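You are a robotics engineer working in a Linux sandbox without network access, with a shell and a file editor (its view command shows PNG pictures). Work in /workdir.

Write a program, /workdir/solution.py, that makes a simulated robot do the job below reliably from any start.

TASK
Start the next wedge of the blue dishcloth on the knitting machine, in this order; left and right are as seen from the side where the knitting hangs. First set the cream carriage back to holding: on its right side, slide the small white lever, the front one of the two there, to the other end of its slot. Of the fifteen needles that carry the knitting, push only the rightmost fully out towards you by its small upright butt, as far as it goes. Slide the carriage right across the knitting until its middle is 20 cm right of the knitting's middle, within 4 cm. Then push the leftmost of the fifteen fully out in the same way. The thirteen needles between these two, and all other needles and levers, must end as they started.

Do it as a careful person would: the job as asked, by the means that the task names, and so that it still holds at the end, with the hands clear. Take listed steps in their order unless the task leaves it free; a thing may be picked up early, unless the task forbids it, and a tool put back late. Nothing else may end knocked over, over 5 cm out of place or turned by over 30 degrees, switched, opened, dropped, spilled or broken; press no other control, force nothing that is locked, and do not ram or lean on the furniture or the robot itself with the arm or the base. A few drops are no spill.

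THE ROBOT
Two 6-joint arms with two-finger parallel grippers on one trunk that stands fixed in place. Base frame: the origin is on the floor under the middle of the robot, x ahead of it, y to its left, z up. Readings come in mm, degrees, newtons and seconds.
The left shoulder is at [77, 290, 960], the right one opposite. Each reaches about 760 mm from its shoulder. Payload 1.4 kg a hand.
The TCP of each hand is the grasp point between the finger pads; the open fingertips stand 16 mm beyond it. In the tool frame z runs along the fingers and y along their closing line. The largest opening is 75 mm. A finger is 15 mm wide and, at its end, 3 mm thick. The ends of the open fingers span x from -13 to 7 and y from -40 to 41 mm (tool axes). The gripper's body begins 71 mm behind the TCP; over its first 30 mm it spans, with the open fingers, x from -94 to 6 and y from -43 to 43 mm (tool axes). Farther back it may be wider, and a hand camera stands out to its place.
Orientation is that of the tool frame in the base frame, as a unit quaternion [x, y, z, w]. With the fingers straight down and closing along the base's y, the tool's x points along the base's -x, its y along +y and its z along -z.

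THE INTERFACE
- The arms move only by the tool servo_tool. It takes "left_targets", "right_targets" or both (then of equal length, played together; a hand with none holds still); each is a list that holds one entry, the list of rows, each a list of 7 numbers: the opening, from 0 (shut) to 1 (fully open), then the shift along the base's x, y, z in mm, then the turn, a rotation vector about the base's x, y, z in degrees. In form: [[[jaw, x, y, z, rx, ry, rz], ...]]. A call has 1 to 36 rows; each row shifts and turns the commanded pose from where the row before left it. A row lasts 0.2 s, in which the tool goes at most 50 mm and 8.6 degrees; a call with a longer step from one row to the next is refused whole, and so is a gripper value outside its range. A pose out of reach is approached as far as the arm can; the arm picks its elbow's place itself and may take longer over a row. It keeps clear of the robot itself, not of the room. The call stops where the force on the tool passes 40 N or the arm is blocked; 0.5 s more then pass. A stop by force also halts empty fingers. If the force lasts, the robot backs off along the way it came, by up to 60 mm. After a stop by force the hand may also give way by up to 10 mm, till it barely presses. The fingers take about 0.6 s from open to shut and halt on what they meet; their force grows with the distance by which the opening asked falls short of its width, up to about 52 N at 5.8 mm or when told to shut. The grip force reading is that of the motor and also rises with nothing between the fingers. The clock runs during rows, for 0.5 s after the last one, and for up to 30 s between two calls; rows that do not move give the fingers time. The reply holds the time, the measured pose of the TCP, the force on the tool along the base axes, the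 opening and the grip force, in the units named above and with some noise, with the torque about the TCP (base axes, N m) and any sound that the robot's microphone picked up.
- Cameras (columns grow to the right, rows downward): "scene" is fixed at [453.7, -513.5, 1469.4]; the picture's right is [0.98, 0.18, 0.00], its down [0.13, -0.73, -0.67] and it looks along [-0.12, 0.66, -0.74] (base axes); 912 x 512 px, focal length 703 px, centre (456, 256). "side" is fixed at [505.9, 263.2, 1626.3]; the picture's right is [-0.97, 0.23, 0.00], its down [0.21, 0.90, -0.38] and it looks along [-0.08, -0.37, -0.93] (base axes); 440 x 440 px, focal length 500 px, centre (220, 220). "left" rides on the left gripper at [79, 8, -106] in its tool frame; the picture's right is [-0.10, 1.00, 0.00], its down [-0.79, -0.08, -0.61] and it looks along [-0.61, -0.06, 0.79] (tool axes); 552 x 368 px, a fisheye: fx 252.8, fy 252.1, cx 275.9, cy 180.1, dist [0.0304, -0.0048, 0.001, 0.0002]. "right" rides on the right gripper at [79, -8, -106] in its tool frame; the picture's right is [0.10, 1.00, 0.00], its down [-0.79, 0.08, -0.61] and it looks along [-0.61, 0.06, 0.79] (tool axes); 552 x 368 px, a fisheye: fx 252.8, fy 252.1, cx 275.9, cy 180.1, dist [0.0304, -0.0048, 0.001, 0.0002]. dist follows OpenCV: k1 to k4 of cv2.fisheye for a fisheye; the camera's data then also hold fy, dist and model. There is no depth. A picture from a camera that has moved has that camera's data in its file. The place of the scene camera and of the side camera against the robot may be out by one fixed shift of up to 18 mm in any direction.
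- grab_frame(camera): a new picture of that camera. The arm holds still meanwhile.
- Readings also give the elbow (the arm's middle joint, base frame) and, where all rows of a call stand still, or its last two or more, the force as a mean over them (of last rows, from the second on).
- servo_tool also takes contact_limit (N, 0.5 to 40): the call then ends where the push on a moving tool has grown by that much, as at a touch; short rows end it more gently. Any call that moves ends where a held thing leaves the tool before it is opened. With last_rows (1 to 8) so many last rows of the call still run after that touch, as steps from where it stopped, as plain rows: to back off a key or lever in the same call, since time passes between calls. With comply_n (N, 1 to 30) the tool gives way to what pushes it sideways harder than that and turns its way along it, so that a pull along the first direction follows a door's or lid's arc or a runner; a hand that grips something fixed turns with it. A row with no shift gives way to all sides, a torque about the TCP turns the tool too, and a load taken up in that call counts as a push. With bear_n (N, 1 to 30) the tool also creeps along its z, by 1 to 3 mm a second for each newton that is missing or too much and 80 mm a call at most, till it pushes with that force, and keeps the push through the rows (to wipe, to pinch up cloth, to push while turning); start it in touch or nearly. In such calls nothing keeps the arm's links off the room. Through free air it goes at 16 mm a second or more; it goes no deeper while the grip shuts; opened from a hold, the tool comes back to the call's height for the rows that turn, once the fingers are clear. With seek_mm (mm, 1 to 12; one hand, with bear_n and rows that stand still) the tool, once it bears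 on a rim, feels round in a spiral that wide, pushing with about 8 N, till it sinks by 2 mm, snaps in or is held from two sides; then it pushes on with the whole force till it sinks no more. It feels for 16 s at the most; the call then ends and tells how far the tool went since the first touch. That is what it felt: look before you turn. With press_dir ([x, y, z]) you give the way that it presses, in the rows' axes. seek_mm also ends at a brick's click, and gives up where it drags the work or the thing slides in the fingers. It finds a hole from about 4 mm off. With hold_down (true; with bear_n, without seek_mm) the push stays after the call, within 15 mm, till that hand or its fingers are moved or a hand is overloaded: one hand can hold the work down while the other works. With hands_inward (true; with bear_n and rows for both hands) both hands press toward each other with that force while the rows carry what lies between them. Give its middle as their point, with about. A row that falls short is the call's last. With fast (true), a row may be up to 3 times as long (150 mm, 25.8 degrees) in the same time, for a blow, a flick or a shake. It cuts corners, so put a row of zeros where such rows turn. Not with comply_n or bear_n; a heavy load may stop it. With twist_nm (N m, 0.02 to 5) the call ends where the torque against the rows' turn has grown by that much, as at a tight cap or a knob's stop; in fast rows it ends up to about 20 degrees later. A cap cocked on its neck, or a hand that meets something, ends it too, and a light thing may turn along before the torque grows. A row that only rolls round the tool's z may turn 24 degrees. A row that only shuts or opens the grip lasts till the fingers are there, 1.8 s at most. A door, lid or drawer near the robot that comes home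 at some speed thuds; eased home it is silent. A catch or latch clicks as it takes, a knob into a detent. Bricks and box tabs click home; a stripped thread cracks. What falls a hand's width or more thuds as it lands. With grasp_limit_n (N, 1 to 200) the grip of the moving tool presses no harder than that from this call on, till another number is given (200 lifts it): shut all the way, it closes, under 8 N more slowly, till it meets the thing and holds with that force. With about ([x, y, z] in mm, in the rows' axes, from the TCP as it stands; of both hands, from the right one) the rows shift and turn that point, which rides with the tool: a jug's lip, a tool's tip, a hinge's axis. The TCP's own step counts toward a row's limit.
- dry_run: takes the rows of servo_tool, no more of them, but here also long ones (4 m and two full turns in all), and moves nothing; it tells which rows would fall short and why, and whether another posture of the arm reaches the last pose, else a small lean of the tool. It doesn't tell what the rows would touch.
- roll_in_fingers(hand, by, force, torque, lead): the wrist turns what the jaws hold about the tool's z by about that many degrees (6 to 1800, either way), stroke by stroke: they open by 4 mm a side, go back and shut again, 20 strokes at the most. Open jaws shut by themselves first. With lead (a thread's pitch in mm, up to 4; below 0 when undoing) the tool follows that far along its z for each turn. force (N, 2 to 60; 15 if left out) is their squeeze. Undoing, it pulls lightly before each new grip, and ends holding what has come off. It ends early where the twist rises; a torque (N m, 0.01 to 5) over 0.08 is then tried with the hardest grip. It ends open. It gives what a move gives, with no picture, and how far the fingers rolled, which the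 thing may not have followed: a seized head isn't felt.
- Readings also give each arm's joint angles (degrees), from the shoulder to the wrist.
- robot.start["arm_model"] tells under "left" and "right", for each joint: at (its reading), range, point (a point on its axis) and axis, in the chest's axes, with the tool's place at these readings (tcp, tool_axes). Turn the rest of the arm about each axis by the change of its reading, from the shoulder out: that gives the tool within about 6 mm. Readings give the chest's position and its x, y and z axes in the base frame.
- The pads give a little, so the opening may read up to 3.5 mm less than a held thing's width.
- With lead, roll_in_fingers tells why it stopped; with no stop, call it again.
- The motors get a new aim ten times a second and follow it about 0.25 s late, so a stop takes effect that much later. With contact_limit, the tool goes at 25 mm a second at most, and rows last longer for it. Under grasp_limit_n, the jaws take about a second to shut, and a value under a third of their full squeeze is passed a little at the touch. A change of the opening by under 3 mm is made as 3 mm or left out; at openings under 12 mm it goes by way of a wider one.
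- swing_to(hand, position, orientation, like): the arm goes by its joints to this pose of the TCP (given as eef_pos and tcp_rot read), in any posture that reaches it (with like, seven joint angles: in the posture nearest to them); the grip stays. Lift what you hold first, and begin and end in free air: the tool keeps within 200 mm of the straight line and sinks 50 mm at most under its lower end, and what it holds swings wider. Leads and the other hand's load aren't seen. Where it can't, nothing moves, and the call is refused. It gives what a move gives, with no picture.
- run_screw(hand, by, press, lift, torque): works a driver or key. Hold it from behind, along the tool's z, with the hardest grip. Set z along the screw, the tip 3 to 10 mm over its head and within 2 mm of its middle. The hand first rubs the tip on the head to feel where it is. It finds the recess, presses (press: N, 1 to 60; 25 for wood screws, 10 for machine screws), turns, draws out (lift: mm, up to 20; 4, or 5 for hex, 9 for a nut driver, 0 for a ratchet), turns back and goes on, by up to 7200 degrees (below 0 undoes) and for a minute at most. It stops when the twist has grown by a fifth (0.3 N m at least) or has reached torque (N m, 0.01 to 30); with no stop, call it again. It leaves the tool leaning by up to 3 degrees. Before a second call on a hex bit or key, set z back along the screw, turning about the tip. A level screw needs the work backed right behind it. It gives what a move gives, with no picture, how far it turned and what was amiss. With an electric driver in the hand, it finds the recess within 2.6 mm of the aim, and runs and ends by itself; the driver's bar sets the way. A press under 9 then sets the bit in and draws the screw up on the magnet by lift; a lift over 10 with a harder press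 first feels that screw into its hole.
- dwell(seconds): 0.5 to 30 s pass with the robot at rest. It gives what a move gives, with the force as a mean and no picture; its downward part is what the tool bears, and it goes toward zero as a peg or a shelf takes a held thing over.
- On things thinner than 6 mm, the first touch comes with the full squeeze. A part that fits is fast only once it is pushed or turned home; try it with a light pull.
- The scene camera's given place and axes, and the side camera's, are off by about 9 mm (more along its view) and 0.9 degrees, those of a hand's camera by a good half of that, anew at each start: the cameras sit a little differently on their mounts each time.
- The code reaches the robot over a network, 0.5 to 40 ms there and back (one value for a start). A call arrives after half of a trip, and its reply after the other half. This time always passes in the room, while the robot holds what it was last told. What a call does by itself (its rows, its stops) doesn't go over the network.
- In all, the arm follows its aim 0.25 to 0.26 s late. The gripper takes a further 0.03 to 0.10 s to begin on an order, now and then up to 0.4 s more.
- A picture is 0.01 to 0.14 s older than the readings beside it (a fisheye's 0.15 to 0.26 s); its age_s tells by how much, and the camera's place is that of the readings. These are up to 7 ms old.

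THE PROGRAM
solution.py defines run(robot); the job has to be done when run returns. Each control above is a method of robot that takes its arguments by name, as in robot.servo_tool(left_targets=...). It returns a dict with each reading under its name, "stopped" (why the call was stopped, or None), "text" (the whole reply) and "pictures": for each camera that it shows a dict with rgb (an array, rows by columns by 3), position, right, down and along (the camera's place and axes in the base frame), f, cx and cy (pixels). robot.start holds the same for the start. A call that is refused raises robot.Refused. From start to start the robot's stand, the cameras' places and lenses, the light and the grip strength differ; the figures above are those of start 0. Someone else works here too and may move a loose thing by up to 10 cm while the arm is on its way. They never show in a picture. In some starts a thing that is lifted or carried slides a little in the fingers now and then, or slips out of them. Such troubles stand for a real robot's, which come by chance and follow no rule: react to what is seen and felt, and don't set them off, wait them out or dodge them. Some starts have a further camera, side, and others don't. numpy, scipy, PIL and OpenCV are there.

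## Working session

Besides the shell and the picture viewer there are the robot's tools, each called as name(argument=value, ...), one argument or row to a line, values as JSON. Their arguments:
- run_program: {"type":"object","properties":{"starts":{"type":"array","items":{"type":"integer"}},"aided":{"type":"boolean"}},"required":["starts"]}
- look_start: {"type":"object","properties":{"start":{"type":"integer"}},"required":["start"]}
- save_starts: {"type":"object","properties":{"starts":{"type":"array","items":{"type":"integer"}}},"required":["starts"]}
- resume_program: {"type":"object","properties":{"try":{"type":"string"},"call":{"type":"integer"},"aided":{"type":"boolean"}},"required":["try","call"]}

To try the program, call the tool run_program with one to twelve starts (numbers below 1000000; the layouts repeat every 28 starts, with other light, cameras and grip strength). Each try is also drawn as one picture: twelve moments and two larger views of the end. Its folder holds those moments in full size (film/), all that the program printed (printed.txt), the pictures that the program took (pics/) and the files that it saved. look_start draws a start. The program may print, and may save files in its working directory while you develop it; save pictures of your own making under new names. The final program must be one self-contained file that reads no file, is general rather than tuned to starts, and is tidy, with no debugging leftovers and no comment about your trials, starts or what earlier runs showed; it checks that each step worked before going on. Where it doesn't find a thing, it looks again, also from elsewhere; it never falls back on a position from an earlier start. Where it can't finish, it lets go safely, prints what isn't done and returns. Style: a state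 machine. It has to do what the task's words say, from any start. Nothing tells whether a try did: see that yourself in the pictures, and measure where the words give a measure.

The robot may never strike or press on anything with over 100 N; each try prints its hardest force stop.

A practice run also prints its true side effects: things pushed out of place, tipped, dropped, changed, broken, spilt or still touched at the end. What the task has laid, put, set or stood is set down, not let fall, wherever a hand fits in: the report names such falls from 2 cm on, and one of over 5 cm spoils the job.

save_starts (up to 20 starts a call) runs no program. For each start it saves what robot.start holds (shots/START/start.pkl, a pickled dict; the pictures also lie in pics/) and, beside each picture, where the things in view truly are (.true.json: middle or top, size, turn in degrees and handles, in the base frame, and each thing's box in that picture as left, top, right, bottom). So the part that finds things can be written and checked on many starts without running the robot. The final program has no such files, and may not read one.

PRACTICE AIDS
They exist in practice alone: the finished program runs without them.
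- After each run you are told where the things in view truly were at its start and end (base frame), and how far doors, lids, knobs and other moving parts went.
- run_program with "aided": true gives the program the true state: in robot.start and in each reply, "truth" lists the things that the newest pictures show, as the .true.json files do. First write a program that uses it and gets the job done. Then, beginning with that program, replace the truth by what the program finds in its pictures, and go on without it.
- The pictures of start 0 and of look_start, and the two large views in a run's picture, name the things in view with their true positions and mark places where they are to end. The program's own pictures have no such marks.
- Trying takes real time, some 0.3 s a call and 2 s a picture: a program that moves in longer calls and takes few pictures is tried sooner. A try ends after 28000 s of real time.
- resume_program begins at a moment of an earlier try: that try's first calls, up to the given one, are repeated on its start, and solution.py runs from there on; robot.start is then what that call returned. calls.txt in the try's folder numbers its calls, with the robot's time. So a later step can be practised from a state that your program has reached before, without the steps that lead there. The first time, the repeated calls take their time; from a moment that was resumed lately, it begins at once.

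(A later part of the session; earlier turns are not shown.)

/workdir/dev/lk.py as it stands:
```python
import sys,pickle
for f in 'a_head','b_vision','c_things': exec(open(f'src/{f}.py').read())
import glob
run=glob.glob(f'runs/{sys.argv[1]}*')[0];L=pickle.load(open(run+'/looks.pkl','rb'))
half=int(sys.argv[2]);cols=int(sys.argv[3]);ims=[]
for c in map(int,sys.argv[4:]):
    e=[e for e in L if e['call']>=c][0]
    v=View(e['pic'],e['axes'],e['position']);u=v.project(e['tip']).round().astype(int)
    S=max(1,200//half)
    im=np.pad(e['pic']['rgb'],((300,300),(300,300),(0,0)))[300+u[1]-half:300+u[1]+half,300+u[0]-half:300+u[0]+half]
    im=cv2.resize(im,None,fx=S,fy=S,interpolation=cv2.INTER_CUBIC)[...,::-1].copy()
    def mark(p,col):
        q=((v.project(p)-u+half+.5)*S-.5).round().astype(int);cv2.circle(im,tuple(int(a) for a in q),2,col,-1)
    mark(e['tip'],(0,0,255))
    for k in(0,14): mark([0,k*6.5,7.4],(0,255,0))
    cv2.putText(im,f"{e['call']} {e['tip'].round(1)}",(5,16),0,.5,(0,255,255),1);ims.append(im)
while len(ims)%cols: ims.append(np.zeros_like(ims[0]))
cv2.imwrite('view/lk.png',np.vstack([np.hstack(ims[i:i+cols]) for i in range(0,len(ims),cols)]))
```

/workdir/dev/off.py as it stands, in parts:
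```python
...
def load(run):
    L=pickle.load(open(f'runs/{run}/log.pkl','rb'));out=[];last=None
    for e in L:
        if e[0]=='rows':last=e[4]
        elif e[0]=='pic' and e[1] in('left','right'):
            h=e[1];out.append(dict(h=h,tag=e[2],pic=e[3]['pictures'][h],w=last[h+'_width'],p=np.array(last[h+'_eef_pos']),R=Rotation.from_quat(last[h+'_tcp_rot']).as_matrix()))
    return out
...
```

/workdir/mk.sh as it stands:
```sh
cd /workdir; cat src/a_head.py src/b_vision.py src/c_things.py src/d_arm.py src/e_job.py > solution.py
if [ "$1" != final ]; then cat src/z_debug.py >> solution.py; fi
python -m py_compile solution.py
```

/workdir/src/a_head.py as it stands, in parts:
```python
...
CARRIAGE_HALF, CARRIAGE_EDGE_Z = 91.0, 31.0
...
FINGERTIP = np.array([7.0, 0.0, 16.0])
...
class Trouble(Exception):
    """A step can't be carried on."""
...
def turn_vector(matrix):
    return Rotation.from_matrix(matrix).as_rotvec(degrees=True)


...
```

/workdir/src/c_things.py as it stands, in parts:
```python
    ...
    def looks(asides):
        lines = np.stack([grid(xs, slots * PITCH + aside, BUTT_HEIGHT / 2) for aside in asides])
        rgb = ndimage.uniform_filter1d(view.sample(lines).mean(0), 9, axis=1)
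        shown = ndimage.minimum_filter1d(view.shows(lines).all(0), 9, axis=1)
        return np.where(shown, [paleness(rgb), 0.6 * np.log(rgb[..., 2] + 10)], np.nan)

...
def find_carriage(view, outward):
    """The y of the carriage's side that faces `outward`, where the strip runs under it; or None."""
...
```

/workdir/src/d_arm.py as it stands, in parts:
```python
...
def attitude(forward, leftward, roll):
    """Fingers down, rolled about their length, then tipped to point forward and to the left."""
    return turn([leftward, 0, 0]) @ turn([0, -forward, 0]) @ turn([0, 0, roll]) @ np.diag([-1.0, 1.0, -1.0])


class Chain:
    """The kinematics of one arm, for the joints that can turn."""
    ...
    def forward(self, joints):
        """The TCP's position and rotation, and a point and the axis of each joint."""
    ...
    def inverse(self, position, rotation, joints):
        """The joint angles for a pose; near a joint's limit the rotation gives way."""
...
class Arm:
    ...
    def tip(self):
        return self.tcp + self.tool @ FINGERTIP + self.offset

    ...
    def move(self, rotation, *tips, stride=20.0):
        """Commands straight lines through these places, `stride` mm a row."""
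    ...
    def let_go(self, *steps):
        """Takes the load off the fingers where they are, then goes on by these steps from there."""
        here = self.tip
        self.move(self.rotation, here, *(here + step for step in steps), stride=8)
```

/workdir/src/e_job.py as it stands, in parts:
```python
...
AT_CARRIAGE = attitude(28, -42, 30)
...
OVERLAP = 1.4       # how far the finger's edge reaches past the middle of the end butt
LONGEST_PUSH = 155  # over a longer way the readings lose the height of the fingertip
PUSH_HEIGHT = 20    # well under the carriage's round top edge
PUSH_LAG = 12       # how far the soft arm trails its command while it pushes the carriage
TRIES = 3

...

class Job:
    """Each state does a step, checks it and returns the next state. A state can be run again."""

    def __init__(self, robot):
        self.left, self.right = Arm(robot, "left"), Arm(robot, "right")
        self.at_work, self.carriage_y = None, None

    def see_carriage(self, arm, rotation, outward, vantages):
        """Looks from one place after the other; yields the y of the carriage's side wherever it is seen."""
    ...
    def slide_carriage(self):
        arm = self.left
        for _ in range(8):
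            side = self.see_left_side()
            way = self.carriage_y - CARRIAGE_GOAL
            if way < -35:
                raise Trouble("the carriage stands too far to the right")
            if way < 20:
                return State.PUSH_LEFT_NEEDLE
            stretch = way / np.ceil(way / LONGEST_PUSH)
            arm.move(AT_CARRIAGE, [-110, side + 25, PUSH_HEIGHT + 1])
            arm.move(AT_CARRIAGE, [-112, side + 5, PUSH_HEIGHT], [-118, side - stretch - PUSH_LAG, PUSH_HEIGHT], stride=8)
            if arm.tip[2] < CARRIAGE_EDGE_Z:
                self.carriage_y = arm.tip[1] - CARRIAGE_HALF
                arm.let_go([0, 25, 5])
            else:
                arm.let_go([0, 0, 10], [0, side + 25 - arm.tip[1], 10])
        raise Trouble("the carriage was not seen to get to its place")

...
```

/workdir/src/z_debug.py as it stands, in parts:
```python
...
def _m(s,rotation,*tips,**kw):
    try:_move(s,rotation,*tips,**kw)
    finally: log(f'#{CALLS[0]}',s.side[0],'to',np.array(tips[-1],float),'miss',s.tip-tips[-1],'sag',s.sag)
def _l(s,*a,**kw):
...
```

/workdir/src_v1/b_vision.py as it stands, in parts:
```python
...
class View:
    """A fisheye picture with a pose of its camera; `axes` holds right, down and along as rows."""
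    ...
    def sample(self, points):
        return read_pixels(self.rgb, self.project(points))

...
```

```bash
cd /workdir; sed -n '/ l to \[-190/,$p' runs/013_start7/log.txt; sed -n 66,99p runs/013_start7/calls.txt | cut -c1-200 | grep -v grab; echo; sed -n '/ l to \[-190/,$p' runs/013_start6/log.txt | head -50
```

```text
#61 l to [-190. 449.3 150. ] miss [-0.7 0.3 -1.7] sag [0. 0. 0.]
#62 l to [-110. 439.3 100. ] miss [-0.1 -0.2 -2. ] sag [0. 0. 0.] | look [-97.4 439.2 100.6] jump [12.7 0.2 2.6]
FIND_CARRIAGE 374.5
#65 l to [-100. 454.5 80. ] miss [-2.3 -0.3 -1.6] sag [0. 0. 0.] | look [-100.5 451.9 80.5] jump [ 1.7 -2.2 2. ]
#67 l to [-85. 439.5 62. ] miss [-1.8 -1.1 -2.2] sag [0. 0. 0.] | look [-87.6 440.9 58.5] jump [-0.8 2.5 -1.3]
#70 l to [-85. 439.5 62. ] miss [-1.2 0.4 -4.5] sag [0. 0. 0.] | look [-86.5 439.8 56.2] jump [-0.4 -0.1 -1.3]
#72 l to [-100. 454.5 80. ] miss [-0.3 0.4 -2.8] sag [0. 0. 0.] | look [-99.4 452.2 77.4] jump [ 1. -2.6 0.2]
MOUNT (array([ 71.2, 3.3, -115.5]), np.float64(135.7))
#74 l to [-70. 439.5 65. ] miss [-0.3 0.4 -2.7] sag [0. 0. 0.] | look [-71.6 443.1 62.6] jump [-1.4 3.2 0.3]
FIND_CARRIAGE 372.6
#76 l to [-110. 397.6 21. ] miss [-2.9 -1.4 -1.7] sag [0. 0. 0.]
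#77 l to [-118. 215.2 20. ] miss [10.8 12.9 4.8] sag [0. 0. 0.]
#78 l to [-107.2 253.1 29.8] miss [2.4 0.3 3.6] sag [0. 0. 0.]
#79 l to [-70. 293.1 65. ] miss [ 0.2 1.3 -2.5] sag [0. 0. 0.] | look [-71. 295.8 57.7] jump [-1.2 1.4 -4.9]
FIND_CARRIAGE 225.4
#81 l to [-110. 250.4 21. ] miss [-0.4 -0.7 -0.8] sag [0. 0. 0.]
#82 l to [-118. 68.9 20. ] miss [24.6 20.7 5.8] sag [0. 0. 0.]
#83 l to [-93.4 114.6 30.8] miss [-1.5 0.4 -3.1] sag [0. 0. 0.]
#84 l to [-70. 154.6 65. ] miss [1.9 1.4 0.8] sag [0. 0. 0.] | look [-68.5 154.9 60.6] jump [-0.5 -1.1 -5.3]
FIND_CARRIAGE 86.8
#86 l to [-110. 111.8 21. ] miss [-1.7 1.2 -4.9] sag [0. 0. 0.]
#87 l to [-118. -75.5 20. ] miss [ 17.7 154.7 -6. ] sag [0. 0. 0.]
#88 l to [-100.3 79.2 60. ] miss [-4. -0.3 -5.9] sag [0. 0. 0.]
#89 l to [-70. 151.8 65. ] miss [-3.5 2.2 -9. ] sag [0. 0. 0.] | look [-73.5 153.6 56.2] jump [ 0.1 -0.4 0.1]
FIND_CARRIAGE 73.3
#91 l to [-110. 98.3 21. ] miss [-5. 0.9 -9.8] sag [0. 0. 0.]
#92 l to [-118. -75.5 20. ] miss [ 11.5 148.9 -11.4] sag [0. 0. 0.]
#93 l to [-106.5 73.4 60. ] miss [ 0.6 -0.7 -0. ] sag [0. 0. 0.]
#94 l to [-70. 138.3 65. ] miss [-1.4 -3.8 0.3] sag [0. 0. 0.] | look [-71.2 135.6 64.3] jump [ 0.2 1.1 -1. ]
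FIND_CARRIAGE 70.3
#96 l to [-110. 95.3 21. ] miss [-3.8 -2.1 -2.9] sag [0. 0. 0.]
#97 l to [-118. -75.5 20. ] miss [ 9.5 27.6 -7.9] sag [0. 0. 0.]
#98 l to [-108.5 -47.9 60. ] miss [-0.3 -0.2 0.6] sag [0. 0. 0.]
#99 l to [-220. 62. 130.] miss [-0.1 -2.1 1.7] sag [0. 0. 0.]
67 100.7 s servo_tool
69 102.9 s servo_tool
70 104.0 s servo_tool
72 105.6 s servo_tool
74 108.3 s servo_tool
76 110.3 s servo_tool
77 116.1 s servo_tool
78 118.4 s servo_tool
79 120.2 s servo_tool
81 122.2 s servo_tool
82 127.9 s servo_tool
83 130.5 s servo_tool
84 132.0 s servo_tool
86 134.0 s servo_tool
87 136.8 s servo_tool
88 139.2 s servo_tool
89 140.9 s servo_tool
91 142.9 s servo_tool
92 145.3 s servo_tool
93 147.8 s servo_tool
94 149.6 s servo_tool
96 151.5 s servo_tool
97 156.5 s servo_tool
98 158.8 s servo_tool
99 161.8 s servo_tool

#57 l to [-190. 449.4 150. ] miss [ 0.9 2.2 -1.1] sag [0. 0. 0.]
#58 l to [-110. 439.4 100. ] miss [ 0.9 0.7 -0.9] sag [0. 0. 0.] | look [-109.3 438.9 90.9] jump [-0.2 -1.2 -8.2]
FIND_CARRIAGE 368.0
#61 l to [-100. 448. 80.] miss [-1.4 -0.7 -1.9] sag [0. 0. 0.] | look [-100.7 450.2 77.7] jump [ 0.7 2.8 -0.4]
#63 l to [-85. 433. 62.] miss [-1.7 -1. -0.9] sag [0. 0. 0.] | look [-87. 429.1 60.2] jump [-0.3 -2.9 -0.8]
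#66 l to [-85. 433. 62.] miss [-0.3 -0.9 -0.7] sag [0. 0. 0.] | look [-85.1 429.6 61.3] jump [ 0.2 -2.5 0. ]
#68 l to [-100. 448. 80.] miss [-0.5 0.1 -2.3] sag [0. 0. 0.] | look [-100.8 447.3 76.5] jump [-0.3 -0.9 -1.1]
MOUNT (array([ 70.9, 7.5, -123.5]), np.float64(142.6))
#70 l to [-70. 433. 65.] miss [ 1.4 -0.5 -1.9] sag [0. 0. 0.] | look [-68.6 429.6 63.8] jump [-0. -3. 0.7]
FIND_CARRIAGE 359.9
#72 l to [-110. 384.9 21. ] miss [-1.1 -1.3 -0.8] sag [0. 0. 0.]
#73 l to [-118. 206.8 20. ] miss [ 9.3 13.4 2.7] sag [0. 0. 0.]
#74 l to [-108.7 245.2 27.7] miss [-0.3 1.1 -1.6] sag [0. 0. 0.]
#75 l to [-70. 285.2 65. ] miss [-0.1 1.6 -0.4] sag [0. 0. 0.] | look [-70.4 289.9 60.5] jump [-0.3 3.1 -4.1]
FIND_CARRIAGE 220.5
#77 l to [-110. 245.5 21. ] miss [-0.3 0.8 -0.4] sag [0. 0. 0.]
#78 l to [-118. 66.5 20. ] miss [26.1 30.4 2.6] sag [0. 0. 0.]
#79 l to [-91.9 121.9 27.6] miss [-0.4 0.5 -3. ] sag [0. 0. 0.]
#80 l to [-70. 161.9 65. ] miss [2.9 1.1 2.3] sag [0. 0. 0.] | look [-65.2 162. 64. ] jump [ 1.9 -0.9 -3.2]
FIND_CARRIAGE 95.9
#82 l to [-110. 120.9 21. ] miss [ 0.4 0.6 -1.7] sag [0. 0. 0.]
#83 l to [-118. 4.2 20. ] miss [16. 13.6 1.2] sag [0. 0. 0.]
#84 l to [-102. 42.8 26.2] miss [-1.4 0.9 -2.1] sag [0. 0. 0.]
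#85 l to [-70. 82.8 65. ] miss [2.1 1.3 3.3] sag [0. 0. 0.] | look [-66.9 86.8 65.4] jump [ 1. 2.8 -2.9]
FIND_CARRIAGE 18.9
#87 l to [-110. 43.9 21. ] miss [-2.6 -0.7 -3.1] sag [0. 0. 0.]
#88 l to [-118. -75.5 20. ] miss [10.7 11.6 -0.3] sag [0. 0. 0.]
#89 l to [-107.3 -38.9 24.7] miss [-0.7 1.6 -2.9] sag [0. 0. 0.]
#90 l to [-70. 1.1 65. ] miss [ 2.8 2. -2.5] sag [0. 0. 0.] | look [-65.9 6.3 59.7] jump [ 1.3 3.1 -2.7]
FIND_CARRIAGE -64.0 | look [-65.9 6.2 59.7] jump [ 0. -0. 0.] sight True 6.5
#93 l to [ 0. 61. 45.] miss [ 0.5 0.9 -0.2] sag [0. 0. 0.] | look [-6.9 61.4 50.8] jump [-7.5 -0.6 5.9]
BUTT_PLACES [0.1]
#95 l to [ 8.1 94.6 42. ] miss [-2.5 2.5 -5.7] sag [0. 0. 0.]
#96 l to [ 8.1 89.6 24. ] miss [-0.3 2.2 -1.9] sag [0. 0. 0.] | look [ 8.6 93.4 22.4] jump [0.9 1.7 0.3]
#98 l to [ 8.1 94.6 35. ] miss [ 1.1 1.5 -3.7] sag [-0.3 1.7 -1.5]
#99 l to [ 8.1 89.6 17. ] miss [-1.1 0. 0.6] sag [-0.3 1.7 -1.5] | look [ 7.3 90.2 17.7] jump [0.2 0.5 0.1]
#101 l to [ 8.1 94.6 23. ] miss [-2.6 0. -6.3] sag [-1.1 1.8 -1. ]
#102 l to [ 8.1 89.6 5. ] miss [ 1. -0.6 0.4] sag [-1.1 1.8 -1. ] | look [ 9. 88.8 5.6] jump [-0.1 -0.1 0.2]
LANDED True left [ 9. -2.2 5.6]
#104 l to [ 0.1 89.6 1. ] miss [ 6.5 -1.3 6.2] sag [-0.3 1.2 -0.7] | look [ 7.2 88.6 5. ] jump [ 0.6 0.2 -2.2]
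#106 l to [-11.9 89.6 0. ] miss [6.1 0.1 4.6] sag [-0.3 1.2 -0.7] | look [-5.7 89.7 5. ] jump [ 0.2 -0. 0.4]
#108 l to [-59.5 85.6 0. ] miss [11.3 5.6 4.8] sag [-0.3 1.2 -0.7] | look [-47.1 92.3 4.9] jump [1.1 1.1 0.1]
#110 l to [-46.1 92.3 29.9] miss [ 3.6 3. -1.3] sag [-0.3 1.2 -0.7]
#111 l to [ 0. 61. 45.] miss [ 1.4 1.5 -3.3] sag [-0.3 1.2 -0.7] | look [ 0.1 62.4 42.4] jump [-1.3 -0.2 0.7]
BUTT_PLACES [-47.6]
#113 l to [ 0. 61. 45.] miss [ 0.8 1.3 -2. ] sag [-0.3 1.2 -0.7] | look [ 0.8 62.3 42.9] jump [ 0. 0. -0.1]
BUTT_PLACES [-47.2 0.4 0.6 0.4 0.6 0.4 0.4 0.4 0.1 0.4 0.1 0.4 0.4 0.1 -47.6]
#115 l to [-220. 172.3 130. ] miss [ 0.8 0.4 -0.4] sag [-0.3 1.2 -0.7]
```

View /workdir/runs/013_start7/film.png

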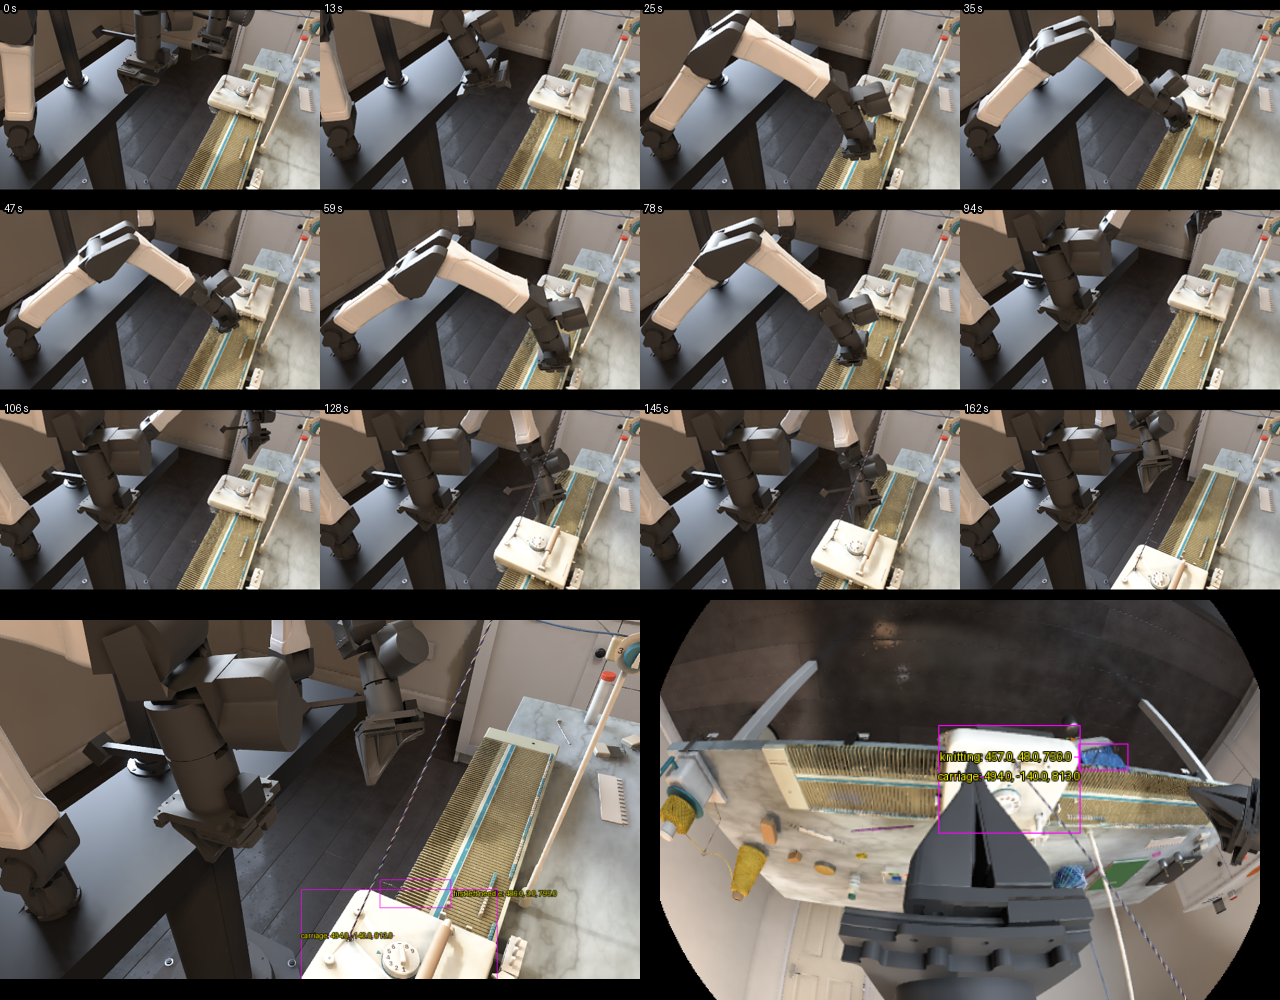

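```bash
cd /workdir; cat > dev/post.py <<'E'
import sys,pickle
for f in 'a_head','b_vision','c_things','d_arm': exec(open(f'src/{f}.py').read())
np.set_printoptions(precision=1,suppress=True,linewidth=200)
ORG={0:(620,-46.75,795),1:(570,3.25,795),2:(570,-46.75,795)}
def path(start,att,x=-112,z=20,ys=(400,300,200,130,80,20,-75),side='left',show=True):
    st=pickle.load(open(f'shots/{start}/start.pkl','rb'));c=Chain(st,side);q=np.array(st[side+'_joint angles'])[c.used];o=np.array(ORG[start%28%3]);out=[]
    for y in ys:
        for k in range(3):q=c.inverse(o+[x,y,z]-att@FINGERTIP,att,q)
        tcp,tool,pts,axes=c.forward(q);J=np.vstack([np.cross(axes,tcp-pts).T/1000,axes.T])
        G=np.linalg.inv(J.T)[:3]
        out.append((np.linalg.norm(G,axis=0),np.linalg.norm(turn_vector(tool@att.T)),np.minimum(q-c.limits[:,0],c.limits[:,1]-q).min()))
        if show:print(y,q,'N per Nm',np.linalg.norm(G,axis=0),'rot err',round(out[-1][1],1))
    if show:print(c.limits.T)
    return out
if __name__=='__main__':
    for s in 7,6,8: print(s);path(s,attitude(28,-42,30))
E
python dev/post.py
```

```text
7
400 [-34.8  46.   90.5  39.2  41.1   8.1] N per Nm [2.3 3.9 6.4 5.2 0.2 3.5] rot err 0.0
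300 [-22.3  35.3 111.5  15.5  43.6  26.3] N per Nm [2.6 3.8 5.2 5.2 0.8 3.6] rot err 0.0
200 [ -7.1  30.1 123.2  -4.2  49.9  45.3] N per Nm [2.8 4.  4.8 4.9 1.4 3.2] rot err 0.0
130 [  4.2  29.6 125.9 -13.5  56.3  57.1] N per Nm [2.8 4.1 4.7 4.7 1.7 2.7] rot err 0.0
80 [ 12.2  30.7 125.  -17.4  61.4  64.2] N per Nm [2.8 4.1 4.7 4.5 1.8 2.4] rot err 0.0
20 [ 21.2  33.3 121.2 -19.2  67.6  71.4] N per Nm [2.7 4.  4.8 4.3 1.9 2. ] rot err 0.0
-75 [ 33.3  39.8 109.4 -16.8  76.4  80.3] N per Nm [2.4 3.8 5.2 4.  1.8 1.7] rot err 0.0
[[-148.  -88.    2.  -88.    2. -118.]
 [ 173.  118.  175.   88.  178.  118.]]
6
400 [-25.8  47.3  88.6  29.9  42.6  21.4] N per Nm [2.2 4.  6.5 5.1 0.5 3.2] rot err 0.0
300 [-13.2  39.5 104.9   9.4  47.   38.2] N per Nm [2.4 3.8 5.5 4.7 1.1 3. ] rot err 0.0
200 [  0.9  37.  111.6  -4.7  54.3  53.8] N per Nm [2.5 3.8 5.2 4.4 1.5 2.5] rot err 0.0
130 [ 10.7  38.  111.1 -10.1  60.5  62.9] N per Nm [2.4 3.8 5.2 4.2 1.6 2.1] rot err 0.0
80 [ 17.5  39.8 108.2 -11.7  65.   68.5] N per Nm [2.4 3.8 5.3 4.1 1.6 1.9] rot err 0.0
20 [ 24.9  43.3 102.2 -11.2  70.2  74.2] N per Nm [2.3 3.8 5.6 4.  1.6 1.7] rot err 0.0
-75 [35.  51.5 86.5 -5.7 77.6 81.4] N per Nm [2.  4.  6.5 4.2 1.5 1.4] rot err 0.0
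[[-148.  -88.    2.  -88.    2. -118.]
 [ 173.  118.  175.   88.  178.  118.]]
8
400 [-28.9  40.  102.2  27.   41.9  16.9] N per Nm [2.5 3.8 5.7 5.2 0.5 3.7] rot err 0.0
300 [-15.   32.  118.5   4.9  46.2  36. ] N per Nm [2.7 3.9 5.  5.1 1.1 3.5] rot err 0.0
200 [  1.   29.5 125.5 -11.2  54.4  53.9] N per Nm [2.8 4.1 4.7 4.8 1.7 2.8] rot err 0.0
130 [ 12.2  30.7 125.  -17.4  61.4  64.2] N per Nm [2.8 4.1 4.7 4.5 1.8 2.4] rot err 0.0
80 [ 19.7  32.7 122.  -19.1  66.6  70.3] N per Nm [2.7 4.  4.8 4.3 1.9 2.1] rot err 0.0
20 [ 27.9  36.3 115.8 -18.6  72.4  76.5] N per Nm [2.5 3.9 5.  4.1 1.8 1.8] rot err 0.0
-75 [ 38.7  44.5 100.5 -13.2  80.3  83.9] N per Nm [2.2 3.8 5.6 4.  1.7 1.5] rot err 0.0
[[-148.  -88.    2.  -88.    2. -118.]
 [ 173.  118.  175.   88.  178.  118.]]
```

```bash
cd /workdir; cat > dev/side.py <<'E'
import sys,pickle,glob
for f in 'a_head','b_vision','c_things': exec(open(f'src/{f}.py').read())
run=glob.glob(f'runs/{sys.argv[1]}*')[0];L=pickle.load(open(run+'/looks.pkl','rb'));ims=[]
for c in map(int,sys.argv[2:]):
    e=[e for e in L if e['call']>=c][0];v=View(e['pic'],e['axes'],e['position'],e['mask']);side=find_carriage(v,1)
    print(c,side,v.position)
    xs=np.arange(-185,40,.25);zs=np.arange(50,-15,-.25)
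    P=np.stack(np.broadcast_arrays(xs[None],side+0.,zs[:,None]),-1);im=np.clip(v.sample(P),0,255).astype(np.uint8)[...,::-1].copy()
    for z in range(0,50,10):
        for x in range(-180,40,10): cv2.circle(im,(int((x+185)*4),int((50-z)*4)),1+(z==20)+(x==-110),(0,0,255),-1)
    ims.append(im)
cv2.imwrite('view/a.png',np.vstack(ims))
E
python dev/side.py 013_start7 63 80 90; python dev/lk.py 013_start7 180 3 80 85 90
```

```text
63 374.46482714701585 [-212.65180631  472.46482715  178.89361448]
80 225.36373016281567 [-180.21681601  318.36373016  134.94552976]
90 73.31393683944896 [-181.96997947  177.31393684  134.11781415]
```

View /workdir/view/a.png

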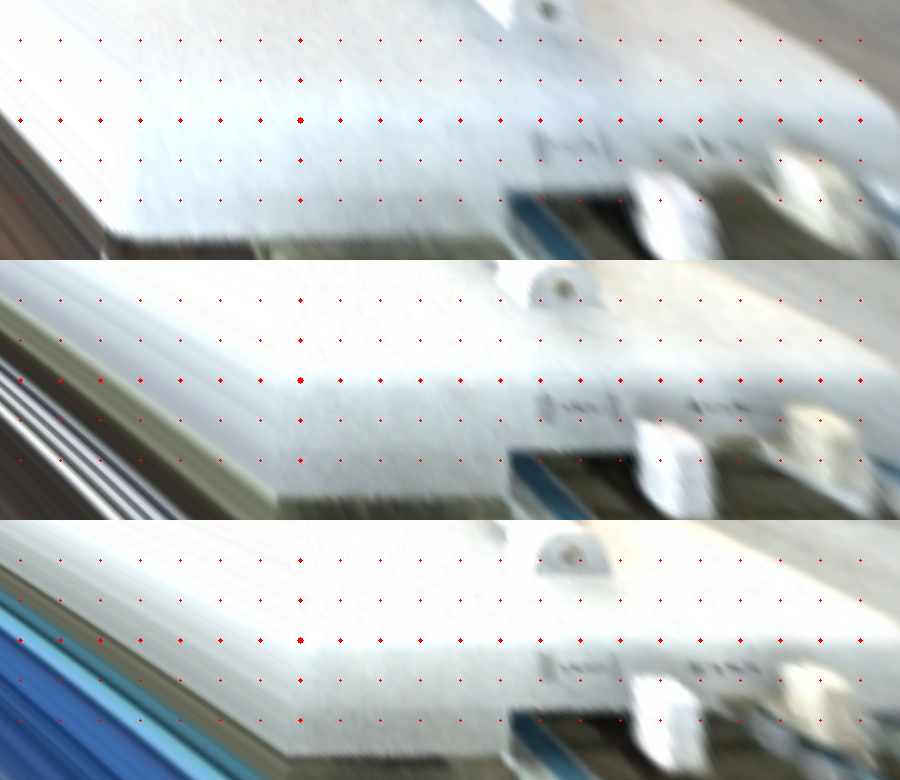

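View /workdir/view/lk.png

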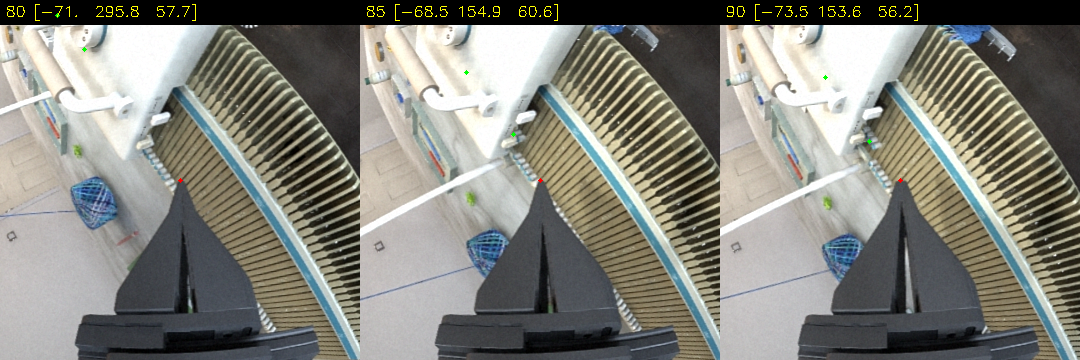

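```bash
cd /workdir; cat > solution.py <<'E'
import numpy as np
def run(robot):
    def show(r): print({k:r[k] for k in r if k.startswith('left') and 'elbow' not in k}, r.get('stopped'))
    show(robot.start)
    for c in 'scene','left': robot.grab_frame(camera=c)
    for i in range(12):
        r=robot.servo_tool(left_targets=[[[0,0,-4,0,0,0,0]]*2+[[0]*7]*2]);print(r['left_eef_pos'],r['left_wrist_force'],r['left_width'],r['left_grip_force'],r['stopped'])
        if r['stopped']:break
    for c in 'scene','left': robot.grab_frame(camera=c)
E
```

```text
(no output)
```

resume_program(
  try="013_start7",
  call=87,
)

```text
start 7: the program ran to its end; ended at 143 s after 9 calls; force stops 2, the hardest at 40 N; side effects: needle L5 was changed; needle L2 was changed; carriage is still touched; picture: runs/014_start7/film.png
truly, at the start (base frame, mm): right hold lever middle [524.0, 197.0, 805.0], slid to 13.0 (shut 0.0, open 13.0); first left needle middle [533.0, 3.0, 795.0], slid to 22.2 (shut 0.0, open 70.0); carriage middle [494.0, 276.0, 813.0], slid to -276.0 (shut -440.0, open 440.0); fifteenth left needle middle [533.0, 94.0, 795.0], slid to 22.5 (shut 0.0, open 70.0); stitch dial middle [501.0, 276.0, 834.0], turned to 120.0 degrees (shut 0.0, open 240.0); carriage handle middle [537.0, 276.0, 861.0], turned to 0.0 degrees (shut 0.0, open 80.0); right slip lever middle [563.0, 177.0, 816.0], slid to 0.0 (shut 0.0, open 13.0); twenty-eighth left needle middle [556.0, 179.0, 795.0], slid to 0.0 (shut 0.0, open 70.0); twenty-seventh left needle middle [556.0, 172.0, 795.0], slid to 0.0 (shut 0.0, open 70.0); twenty-sixth left needle middle [556.0, 166.0, 795.0], slid to 0.0 (shut 0.0, open 70.0); twenty-fifth left needle middle [556.0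, 159.0, 795.0], slid to 0.0 (shut 0.0, open 70.0); twenty-fourth left needle middle [556.0, 153.0, 795.0], slid to 0.0 (shut 0.0, open 70.0); twenty-third left needle middle [556.0, 146.0, 795.0], slid to 0.0 (shut 0.0, open 70.0); twenty-second left needle middle [556.0, 140.0, 795.0], slid to 0.0 (shut 0.0, open 70.0); twenty-first left needle middle [556.0, 133.0, 795.0], slid to 0.0 (shut 0.0, open 70.0); fourteenth left needle middle [533.0, 88.0, 795.0], slid to 22.2 (shut 0.0, open 70.0)
truly, at the end (base frame, mm): right hold lever middle [537.0, -98.0, 805.0], slid to 0.0 (shut 0.0, open 13.0); carriage middle [494.0, -19.0, 813.0], slid to 19.3 (shut -440.0, open 440.0); fifteenth left needle middle [533.0, 94.0, 795.0], slid to 22.1 (shut 0.0, open 70.0); fourteenth left needle middle [533.0, 88.0, 795.0], slid to 22.2 (shut 0.0, open 70.0); thirteenth left needle middle [533.0, 81.0, 795.0], slid to 22.2 (shut 0.0, open 70.0); twelfth left needle middle [533.0, 75.0, 795.0], slid to 22.2 (shut 0.0, open 70.0); eleventh left needle middle [533.0, 68.0, 795.0], slid to 22.2 (shut 0.0, open 70.0); tenth left needle middle [533.0, 62.0, 795.0], slid to 22.1 (shut 0.0, open 70.0); left hold lever middle [537.0, 59.0, 805.0], slid to 0.0 (shut 0.0, open 13.0); ninth left needle middle [533.0, 55.0, 795.0], slid to 22.3 (shut 0.0, open 70.0); knitting middle [457.0, 48.0, 756.0], its own corners [[449.0, 75.0, 718.0], [458.0, -3.0, 745.0], [458.0, 0.0, 781.0], [458.0, 96.0, 781.0]], 20% lying open; eighth left needle middle [533.0, 49.0, 795.0], slid to 22.1 (shut 0.0, open 70.0); seventh left needle middle [535.0, 42.0, 795.0], slid to 20.3 (shut 0.0, open 70.0); sixteenth left needle middle [556.0, 101.0, 795.0], slid to 0.0 (shut 0.0, open 70.0); seventeenth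 left needle middle [556.0, 107.0, 795.0], slid to 0.0 (shut 0.0, open 70.0); sixth left needle middle [538.0, 36.0, 795.0], slid to 17.1 (shut 0.0, open 70.0)
truly, parts that move: right hold lever slides from 0 (shut) to 13 (open) mm: 13 at the start, -0 to 13 on the way, 0 at the end; first left needle slides from 0 (shut) to 70 (open) mm: 22.2 at the start, 22.2 to 69.5 on the way, 69.5 at the end; carriage slides from -440 (shut) to 440 (open) mm: -276 at the start, -276.1 to 19.3 on the way, 19.3 at the end; fifteenth left needle slides from 0 (shut) to 70 (open) mm: 22.5 at the start, 22.1 to 22.5 on the way, 22.1 at the end; stitch dial turns from 0 (shut) to 240 (open) degrees: 120 at the start, 120 to 120 on the way, 120 at the end; carriage handle turns from 0 (shut) to 80 (open) degrees: 0 at the start, 0 to 0 on the way, 0 at the end; right slip lever slides from 0 (shut) to 13 (open) mm: 0 at the start, 0 to 0 on the way, 0 at the end; twenty-eighth left needle slides from 0 (shut) to 70 (open) mm: 0 at the start, 0 to 0 on the way, 0 at the end
{'left_eef_pos': [466.6, 86.8, 827.5], 'left_tcp_rot': [-0.345, 0.845, -0.371, 0.173], 'left_wrist_force': [1.7, 1.1, 1.1], 'left_wrist_torque': [0.01, 0.02, -0.07], 'left_width': 0.0, 'left_grip_force': 0.1, 'left_joint angles': [15.7, 29.7, 0.0, 125.7, -20.4, 70.1, 68.5], "left joints allow a turn about the tool's z of": [190.0, -40.0]} stopped in row 12 (left hand): the force on the tool passed its limit at 40 N (the readings are from after the stop); the commanded pose is now the measured one
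[467.3, 85.2, 824.9] [-2.4, 2.8, 1.4] 0.0 0.2 None
[467.7, 83.7, 822.3] [-3.4, 5.7, 3.1] 0.0 0.1 None
[467.6, 82.6, 822.4] [-5.4, 10.7, 6.0] 0.0 0.1 None
[468.1, 81.3, 822.1] [-7.8, 12.7, 7.8] 0.0 0.1 None
[472.5, 81.2, 823.3] [2.4, -0.2, -0.3] 0.0 0.2 stopped in row 4 (left hand): the force on the tool passed its limit at 40 N (the readings are from after the stop); the commanded pose is now the measured one
```

```bash
cd /workdir; ls runs/014_start7/pics | tail; python - <<'E'
import cv2,numpy as np,glob
fs=sorted(glob.glob('runs/014_start7/pics/*_left.png'))[-2:];gs=sorted(glob.glob('runs/014_start7/pics/*_scene.png'))[-2:];print(fs,gs)
a=[cv2.resize(cv2.imread(f)[60:300,156:426],None,fx=2,fy=2,interpolation=cv2.INTER_CUBIC) for f in fs]
b=[cv2.resize(cv2.imread(f)[170:410,480:750],None,fx=2,fy=2,interpolation=cv2.INTER_CUBIC) for f in gs]
cv2.imwrite('view/a.png',np.vstack([np.hstack(a),np.hstack(b)]))
E
```

```text
109_scene.json
109_scene.png
110_left.json
110_left.png
116_scene.json
116_scene.png
117_left.json
117_left.png
['runs/014_start7/pics/110_left.png', 'runs/014_start7/pics/117_left.png'] ['runs/014_start7/pics/109_scene.png', 'runs/014_start7/pics/116_scene.png']
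```

View /workdir/view/a.png

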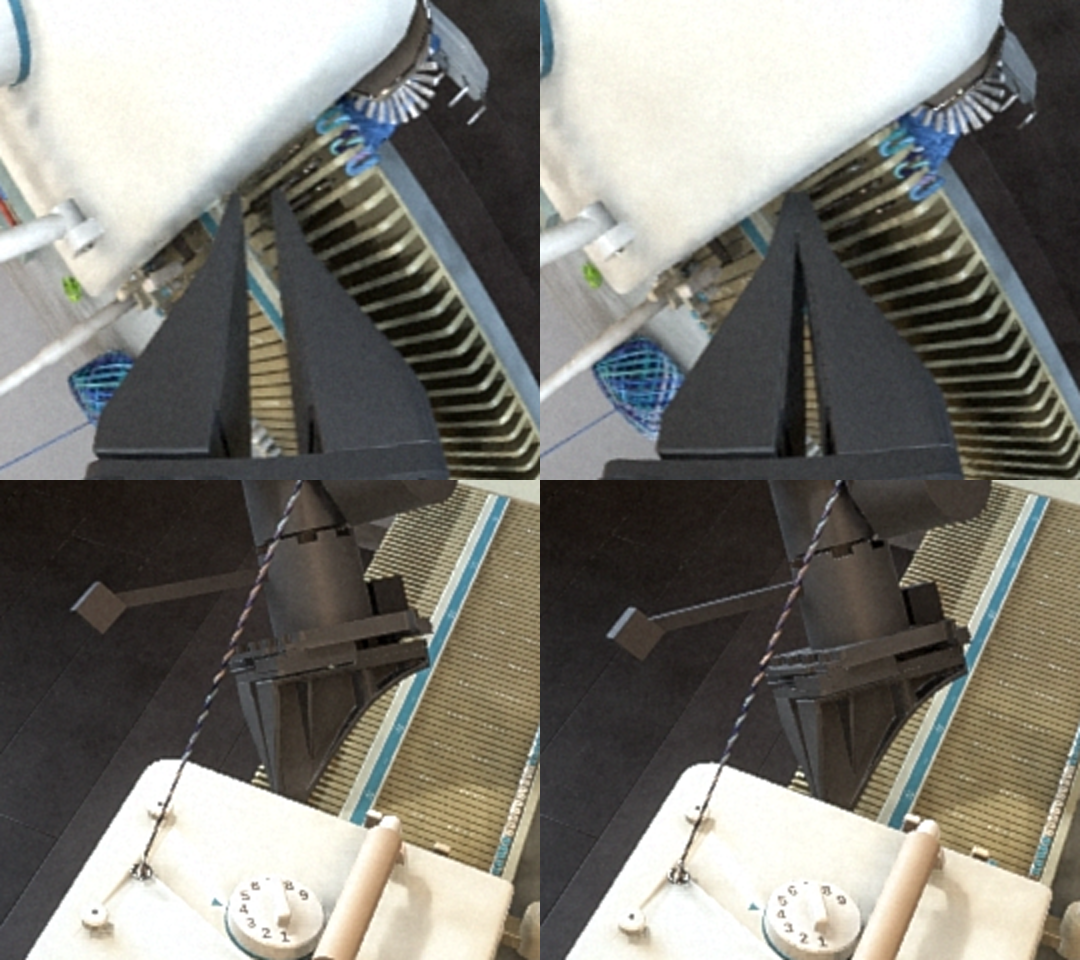

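```bash
cd /workdir; cat > solution.py <<'E'
import numpy as np
def run(robot):
    r=robot.servo_tool(left_targets=[[[0,0,-4,0,0,0,0]]*5+[[0]*7]*2])
    for i in range(26):
        r=robot.servo_tool(left_targets=[[[0,0,-2,0,0,0,0]]]);print(22+2*i,r['left_eef_pos'],r['left_wrist_force'],r['left_wrist_torque'],r['left_joint angles'],r['stopped'])
        if r['stopped']:print(r['text']);break
E
```

```text
(no output)
```

resume_program(
  try="013_start7",
  call=87,
)

```text
start 7: the program ran to its end; ended at 148 s after 13 calls; force stops 2, the hardest at 40 N; side effects: needle L5 was changed; needle L2 was changed; carriage is still touched; picture: runs/015_start7/film.png
truly, at the start (base frame, mm): right hold lever middle [524.0, 197.0, 805.0], slid to 13.0 (shut 0.0, open 13.0); first left needle middle [533.0, 3.0, 795.0], slid to 22.2 (shut 0.0, open 70.0); carriage middle [494.0, 276.0, 813.0], slid to -276.0 (shut -440.0, open 440.0); fifteenth left needle middle [533.0, 94.0, 795.0], slid to 22.5 (shut 0.0, open 70.0); stitch dial middle [501.0, 276.0, 834.0], turned to 120.0 degrees (shut 0.0, open 240.0); carriage handle middle [537.0, 276.0, 861.0], turned to 0.0 degrees (shut 0.0, open 80.0); right slip lever middle [563.0, 177.0, 816.0], slid to 0.0 (shut 0.0, open 13.0); twenty-eighth left needle middle [556.0, 179.0, 795.0], slid to 0.0 (shut 0.0, open 70.0); twenty-seventh left needle middle [556.0, 172.0, 795.0], slid to 0.0 (shut 0.0, open 70.0); twenty-sixth left needle middle [556.0, 166.0, 795.0], slid to 0.0 (shut 0.0, open 70.0); twenty-fifth left needle middle [556.0, 159.0, 795.0], slid to 0.0 (shut 0.0, open 70.0); twenty-fourth left needle middle [556.0, 153.0, 795.0], slid to 0.0 (shut 0.0, open 70.0); twenty-third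 left needle middle [556.0, 146.0, 795.0], slid to 0.0 (shut 0.0, open 70.0); twenty-second left needle middle [556.0, 140.0, 795.0], slid to 0.0 (shut 0.0, open 70.0); twenty-first left needle middle [556.0, 133.0, 795.0], slid to 0.0 (shut 0.0, open 70.0); fourteenth left needle middle [533.0, 88.0, 795.0], slid to 22.2 (shut 0.0, open 70.0)
truly, at the end (base frame, mm): right hold lever middle [537.0, -100.0, 805.0], slid to 0.0 (shut 0.0, open 13.0); carriage middle [494.0, -22.0, 813.0], slid to 21.5 (shut -440.0, open 440.0); fifteenth left needle middle [533.0, 94.0, 795.0], slid to 22.1 (shut 0.0, open 70.0); left hold lever middle [537.0, 57.0, 805.0], slid to 0.0 (shut 0.0, open 13.0); knitting middle [457.0, 48.0, 756.0], its own corners [[449.0, 75.0, 718.0], [458.0, -3.0, 745.0], [458.0, 0.0, 781.0], [458.0, 96.0, 781.0]], 20% lying open; sixteenth left needle middle [556.0, 101.0, 795.0], slid to 0.0 (shut 0.0, open 70.0); seventeenth left needle middle [556.0, 107.0, 795.0], slid to 0.0 (shut 0.0, open 70.0); eighteenth left needle middle [556.0, 114.0, 795.0], slid to 0.0 (shut 0.0, open 70.0); left slip lever middle [563.0, 77.0, 816.0], slid to 0.0 (shut 0.0, open 13.0); nineteenth left needle middle [556.0, 120.0, 795.0], slid to 0.0 (shut 0.0, open 70.0); twentieth left needle middle [556.0, 127.0, 795.0], slid to 0.0 (shut 0.0, open 70.0); twenty-first left needle middle [556.0, 133.0, 795.0], slid to 0.0 (shut 0.0, open 70.0); twenty-second left needle middle [556.0, 140.0, 795.0], slid to 0.0 (shut 0.0, open 70.0); twenty-third left needle middle [556.0, 146.0, 795.0], slid to 0.0 (shut 0.0, open 70.0); twenty-fourth left needle middle [556.0, 153.0, 795.0], slid to 0.0 (shut 0.0, open 70.0); twenty-fifth left needle middle [556.0, 159.0, 795.0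], slid to 0.0 (shut 0.0, open 70.0)
truly, parts that move: right hold lever slides from 0 (shut) to 13 (open) mm: 13 at the start, 0 to 13 on the way, 0 at the end; first left needle slides from 0 (shut) to 70 (open) mm: 22.2 at the start, 22.2 to 22.2 on the way, 22.2 at the end; carriage slides from -440 (shut) to 440 (open) mm: -276 at the start, -276 to 21.5 on the way, 21.5 at the end; fifteenth left needle slides from 0 (shut) to 70 (open) mm: 22.5 at the start, 22.1 to 22.5 on the way, 22.1 at the end; stitch dial turns from 0 (shut) to 240 (open) degrees: 120 at the start, 120 to 120 on the way, 120 at the end; carriage handle turns from 0 (shut) to 80 (open) degrees: 0 at the start, 0 to 0 on the way, 0 at the end; right slip lever slides from 0 (shut) to 13 (open) mm: 0 at the start, 0 to 0 on the way, 0 at the end; twenty-eighth left needle slides from 0 (shut) to 70 (open) mm: 0 at the start, 0 to 0 on the way, 0 at the end
22 [467.8, 82.3, 822.2] [-5.5, 9.7, 4.6] [0.03, 0.0, -0.14] [17.2, 30.2, 0.0, 125.2, -19.8, 73.4, 70.6] None
24 [468.1, 82.0, 822.1] [-6.0, 10.8, 7.2] [0.06, -0.02, -0.13] [17.3, 30.2, 0.0, 125.1, -19.6, 73.5, 70.7] None
26 [468.2, 81.9, 822.2] [-5.5, 11.0, 6.7] [0.04, 0.03, -0.1] [17.3, 30.2, 0.0, 124.9, -19.2, 73.6, 70.8] None
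28 [468.2, 81.4, 821.8] [-5.4, 11.9, 8.1] [0.06, 0.06, -0.08] [17.4, 30.2, 0.0, 124.8, -18.9, 73.8, 71.0] None
30 [468.3, 81.0, 821.9] [-5.4, 13.3, 8.3] [0.04, 0.08, -0.15] [17.5, 30.2, 0.0, 124.8, -18.9, 73.9, 71.2] None
32 [468.3, 80.9, 821.8] [-5.5, 12.3, 7.8] [0.04, 0.1, -0.12] [17.5, 30.2, 0.0, 124.7, -18.9, 74.0, 71.3] None
34 [468.6, 80.1, 821.9] [-7.5, 16.1, 8.7] [0.12, 0.12, -0.1] [17.7, 30.2, 0.0, 124.5, -18.5, 74.3, 71.5] None
36 [469.1, 79.7, 821.9] [-7.6, 14.8, 8.7] [0.11, 0.1, -0.13] [17.8, 30.2, 0.0, 124.2, -18.1, 74.6, 71.6] None
38 [469.6, 79.4, 822.1] [-6.8, 13.8, 9.4] [0.06, 0.21, -0.12] [18.1, 30.1, 0.0, 124.1, -17.9, 75.3, 71.8] None
40 [471.2, 77.8, 822.4] [-6.6, 13.6, 9.0] [0.15, 0.26, -0.15] [18.5, 30.1, 0.0, 123.8, -17.8, 76.2, 72.0] None
42 [471.6, 76.9, 822.3] [-6.8, 14.2, 10.1] [0.18, 0.26, -0.11] [18.7, 30.2, 0.0, 123.8, -17.8, 76.6, 72.3] None
44 [473.6, 78.7, 823.4] [0.0, -0.2, -1.2] [0.08, 0.09, 0.05] [18.7, 29.9, 0.0, 123.5, -17.4, 77.4, 72.2] stopped in row 1 (left hand): the force on the tool passed its limit at 40 N (the readings are from after the stop); the commanded pose is now the measured one
time_s: 147.6
left_eef_pos: [473.6, 78.7, 823.4]
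left_tcp_rot: [-0.378, 0.842, -0.336, 0.188]
left_wrist_force: [0.0, -0.2, -1.2]
left_wrist_torque: [0.08, 0.09, 0.05]
left_width: 0.0
left_grip_force: 0.1
left_joint angles: [18.7, 29.9, 0.0, 123.5, -17.4, 77.4, 72.2]
left_elbow: [204.0, 251.0, 1189.0]
right_eef_pos: [291.5, -228.5, 1008.0]
right_tcp_rot: [0.015, 0.996, 0.025, 0.088]
right_wrist_force: [0.4, -0.2, 0.6]
right_wrist_torque: [-0.01, 0.05, 0.03]
right_width: 0.0
right_grip_force: 42.1
right_joint angles: [14.3, -6.8, 0.0, 103.7, 72.5, 89.9, 16.0]
right_elbow: [49.0, -302.9, 1222.0]
left joints allow a turn about the tool's z of: [200.0, -40.0]
chest position: [0.1, -0.2, 960.0]
chest axes: [[1.0, 0.0, 0.0], [0.0, 1.0, 0.0], [0.0, 0.0, 1.0]]
stops so far: 2, the hardest at 40 N
stopped in row 1 (left hand): the force on the tool passed its limit at 40 N (the readings are from after the stop); the commanded pose is now the measured one
```

```bash
cd /workdir; python - <<'E'
p='/workdir/src/e_job.py';s=open(p).read()
old=s[s.index("            stretch = way / np.ceil"):s.index('        raise Trouble("the carriage was not seen to get')]
new='''            if push_carriage(arm, side, way / np.ceil(way / LONGEST_PUSH)):
                self.carriage_y = arm.tip[1] - CARRIAGE_HALF
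                arm.let_go([0, 25, 5])
            else:
                arm.let_go([0, 0, 10], [0, side + 30 - arm.tip[1], 10])
'''
s=s.replace(old,new)
s=s.replace('''class Job:''','''def push_carriage(arm, side, stretch):
    """Pushes on the carriage's left side in short steps that make up for the arm's bending under load.

    False if the fingertip rides up over the top edge.
    """
    arm.move(AT_CARRIAGE, [-110, side + 35, PUSH_HEIGHT + 4])
    lift, steps = 0.0, int(stretch / 25) + 2
    for y in np.linspace(side + 18, side - stretch - PUSH_LAG, steps + 1):
        arm.move(AT_CARRIAGE, [-116, y, PUSH_HEIGHT + lift], stride=8)
        if arm.tip[2] > CARRIAGE_EDGE_Z:
            return False
        lift = np.clip(lift + 0.7 * (PUSH_HEIGHT - arm.tip[2]), -8, 14)
    return True


class Job:''')
s=s.replace("PUSH_HEIGHT = 20    # well under the carriage's round top edge","PUSH_HEIGHT = 19    # between the ribs of the bed and the carriage's round top edge")
s=s.replace("TRIES = 3","TRIES = 4").replace("LONGEST_PUSH = 155 ","LONGEST_PUSH = 160 ")
open(p,'w').write(s)
p='/workdir/src/z_debug.py';s=open(p).read()
s=s.replace("'sag',s.sag)","'sag',s.sag,'F',np.array(s.reply[s.side+'_wrist_force']).round().astype(int))")
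open(p,'w').write(s)
E
sh mk.sh
```

```text
(no output)
```

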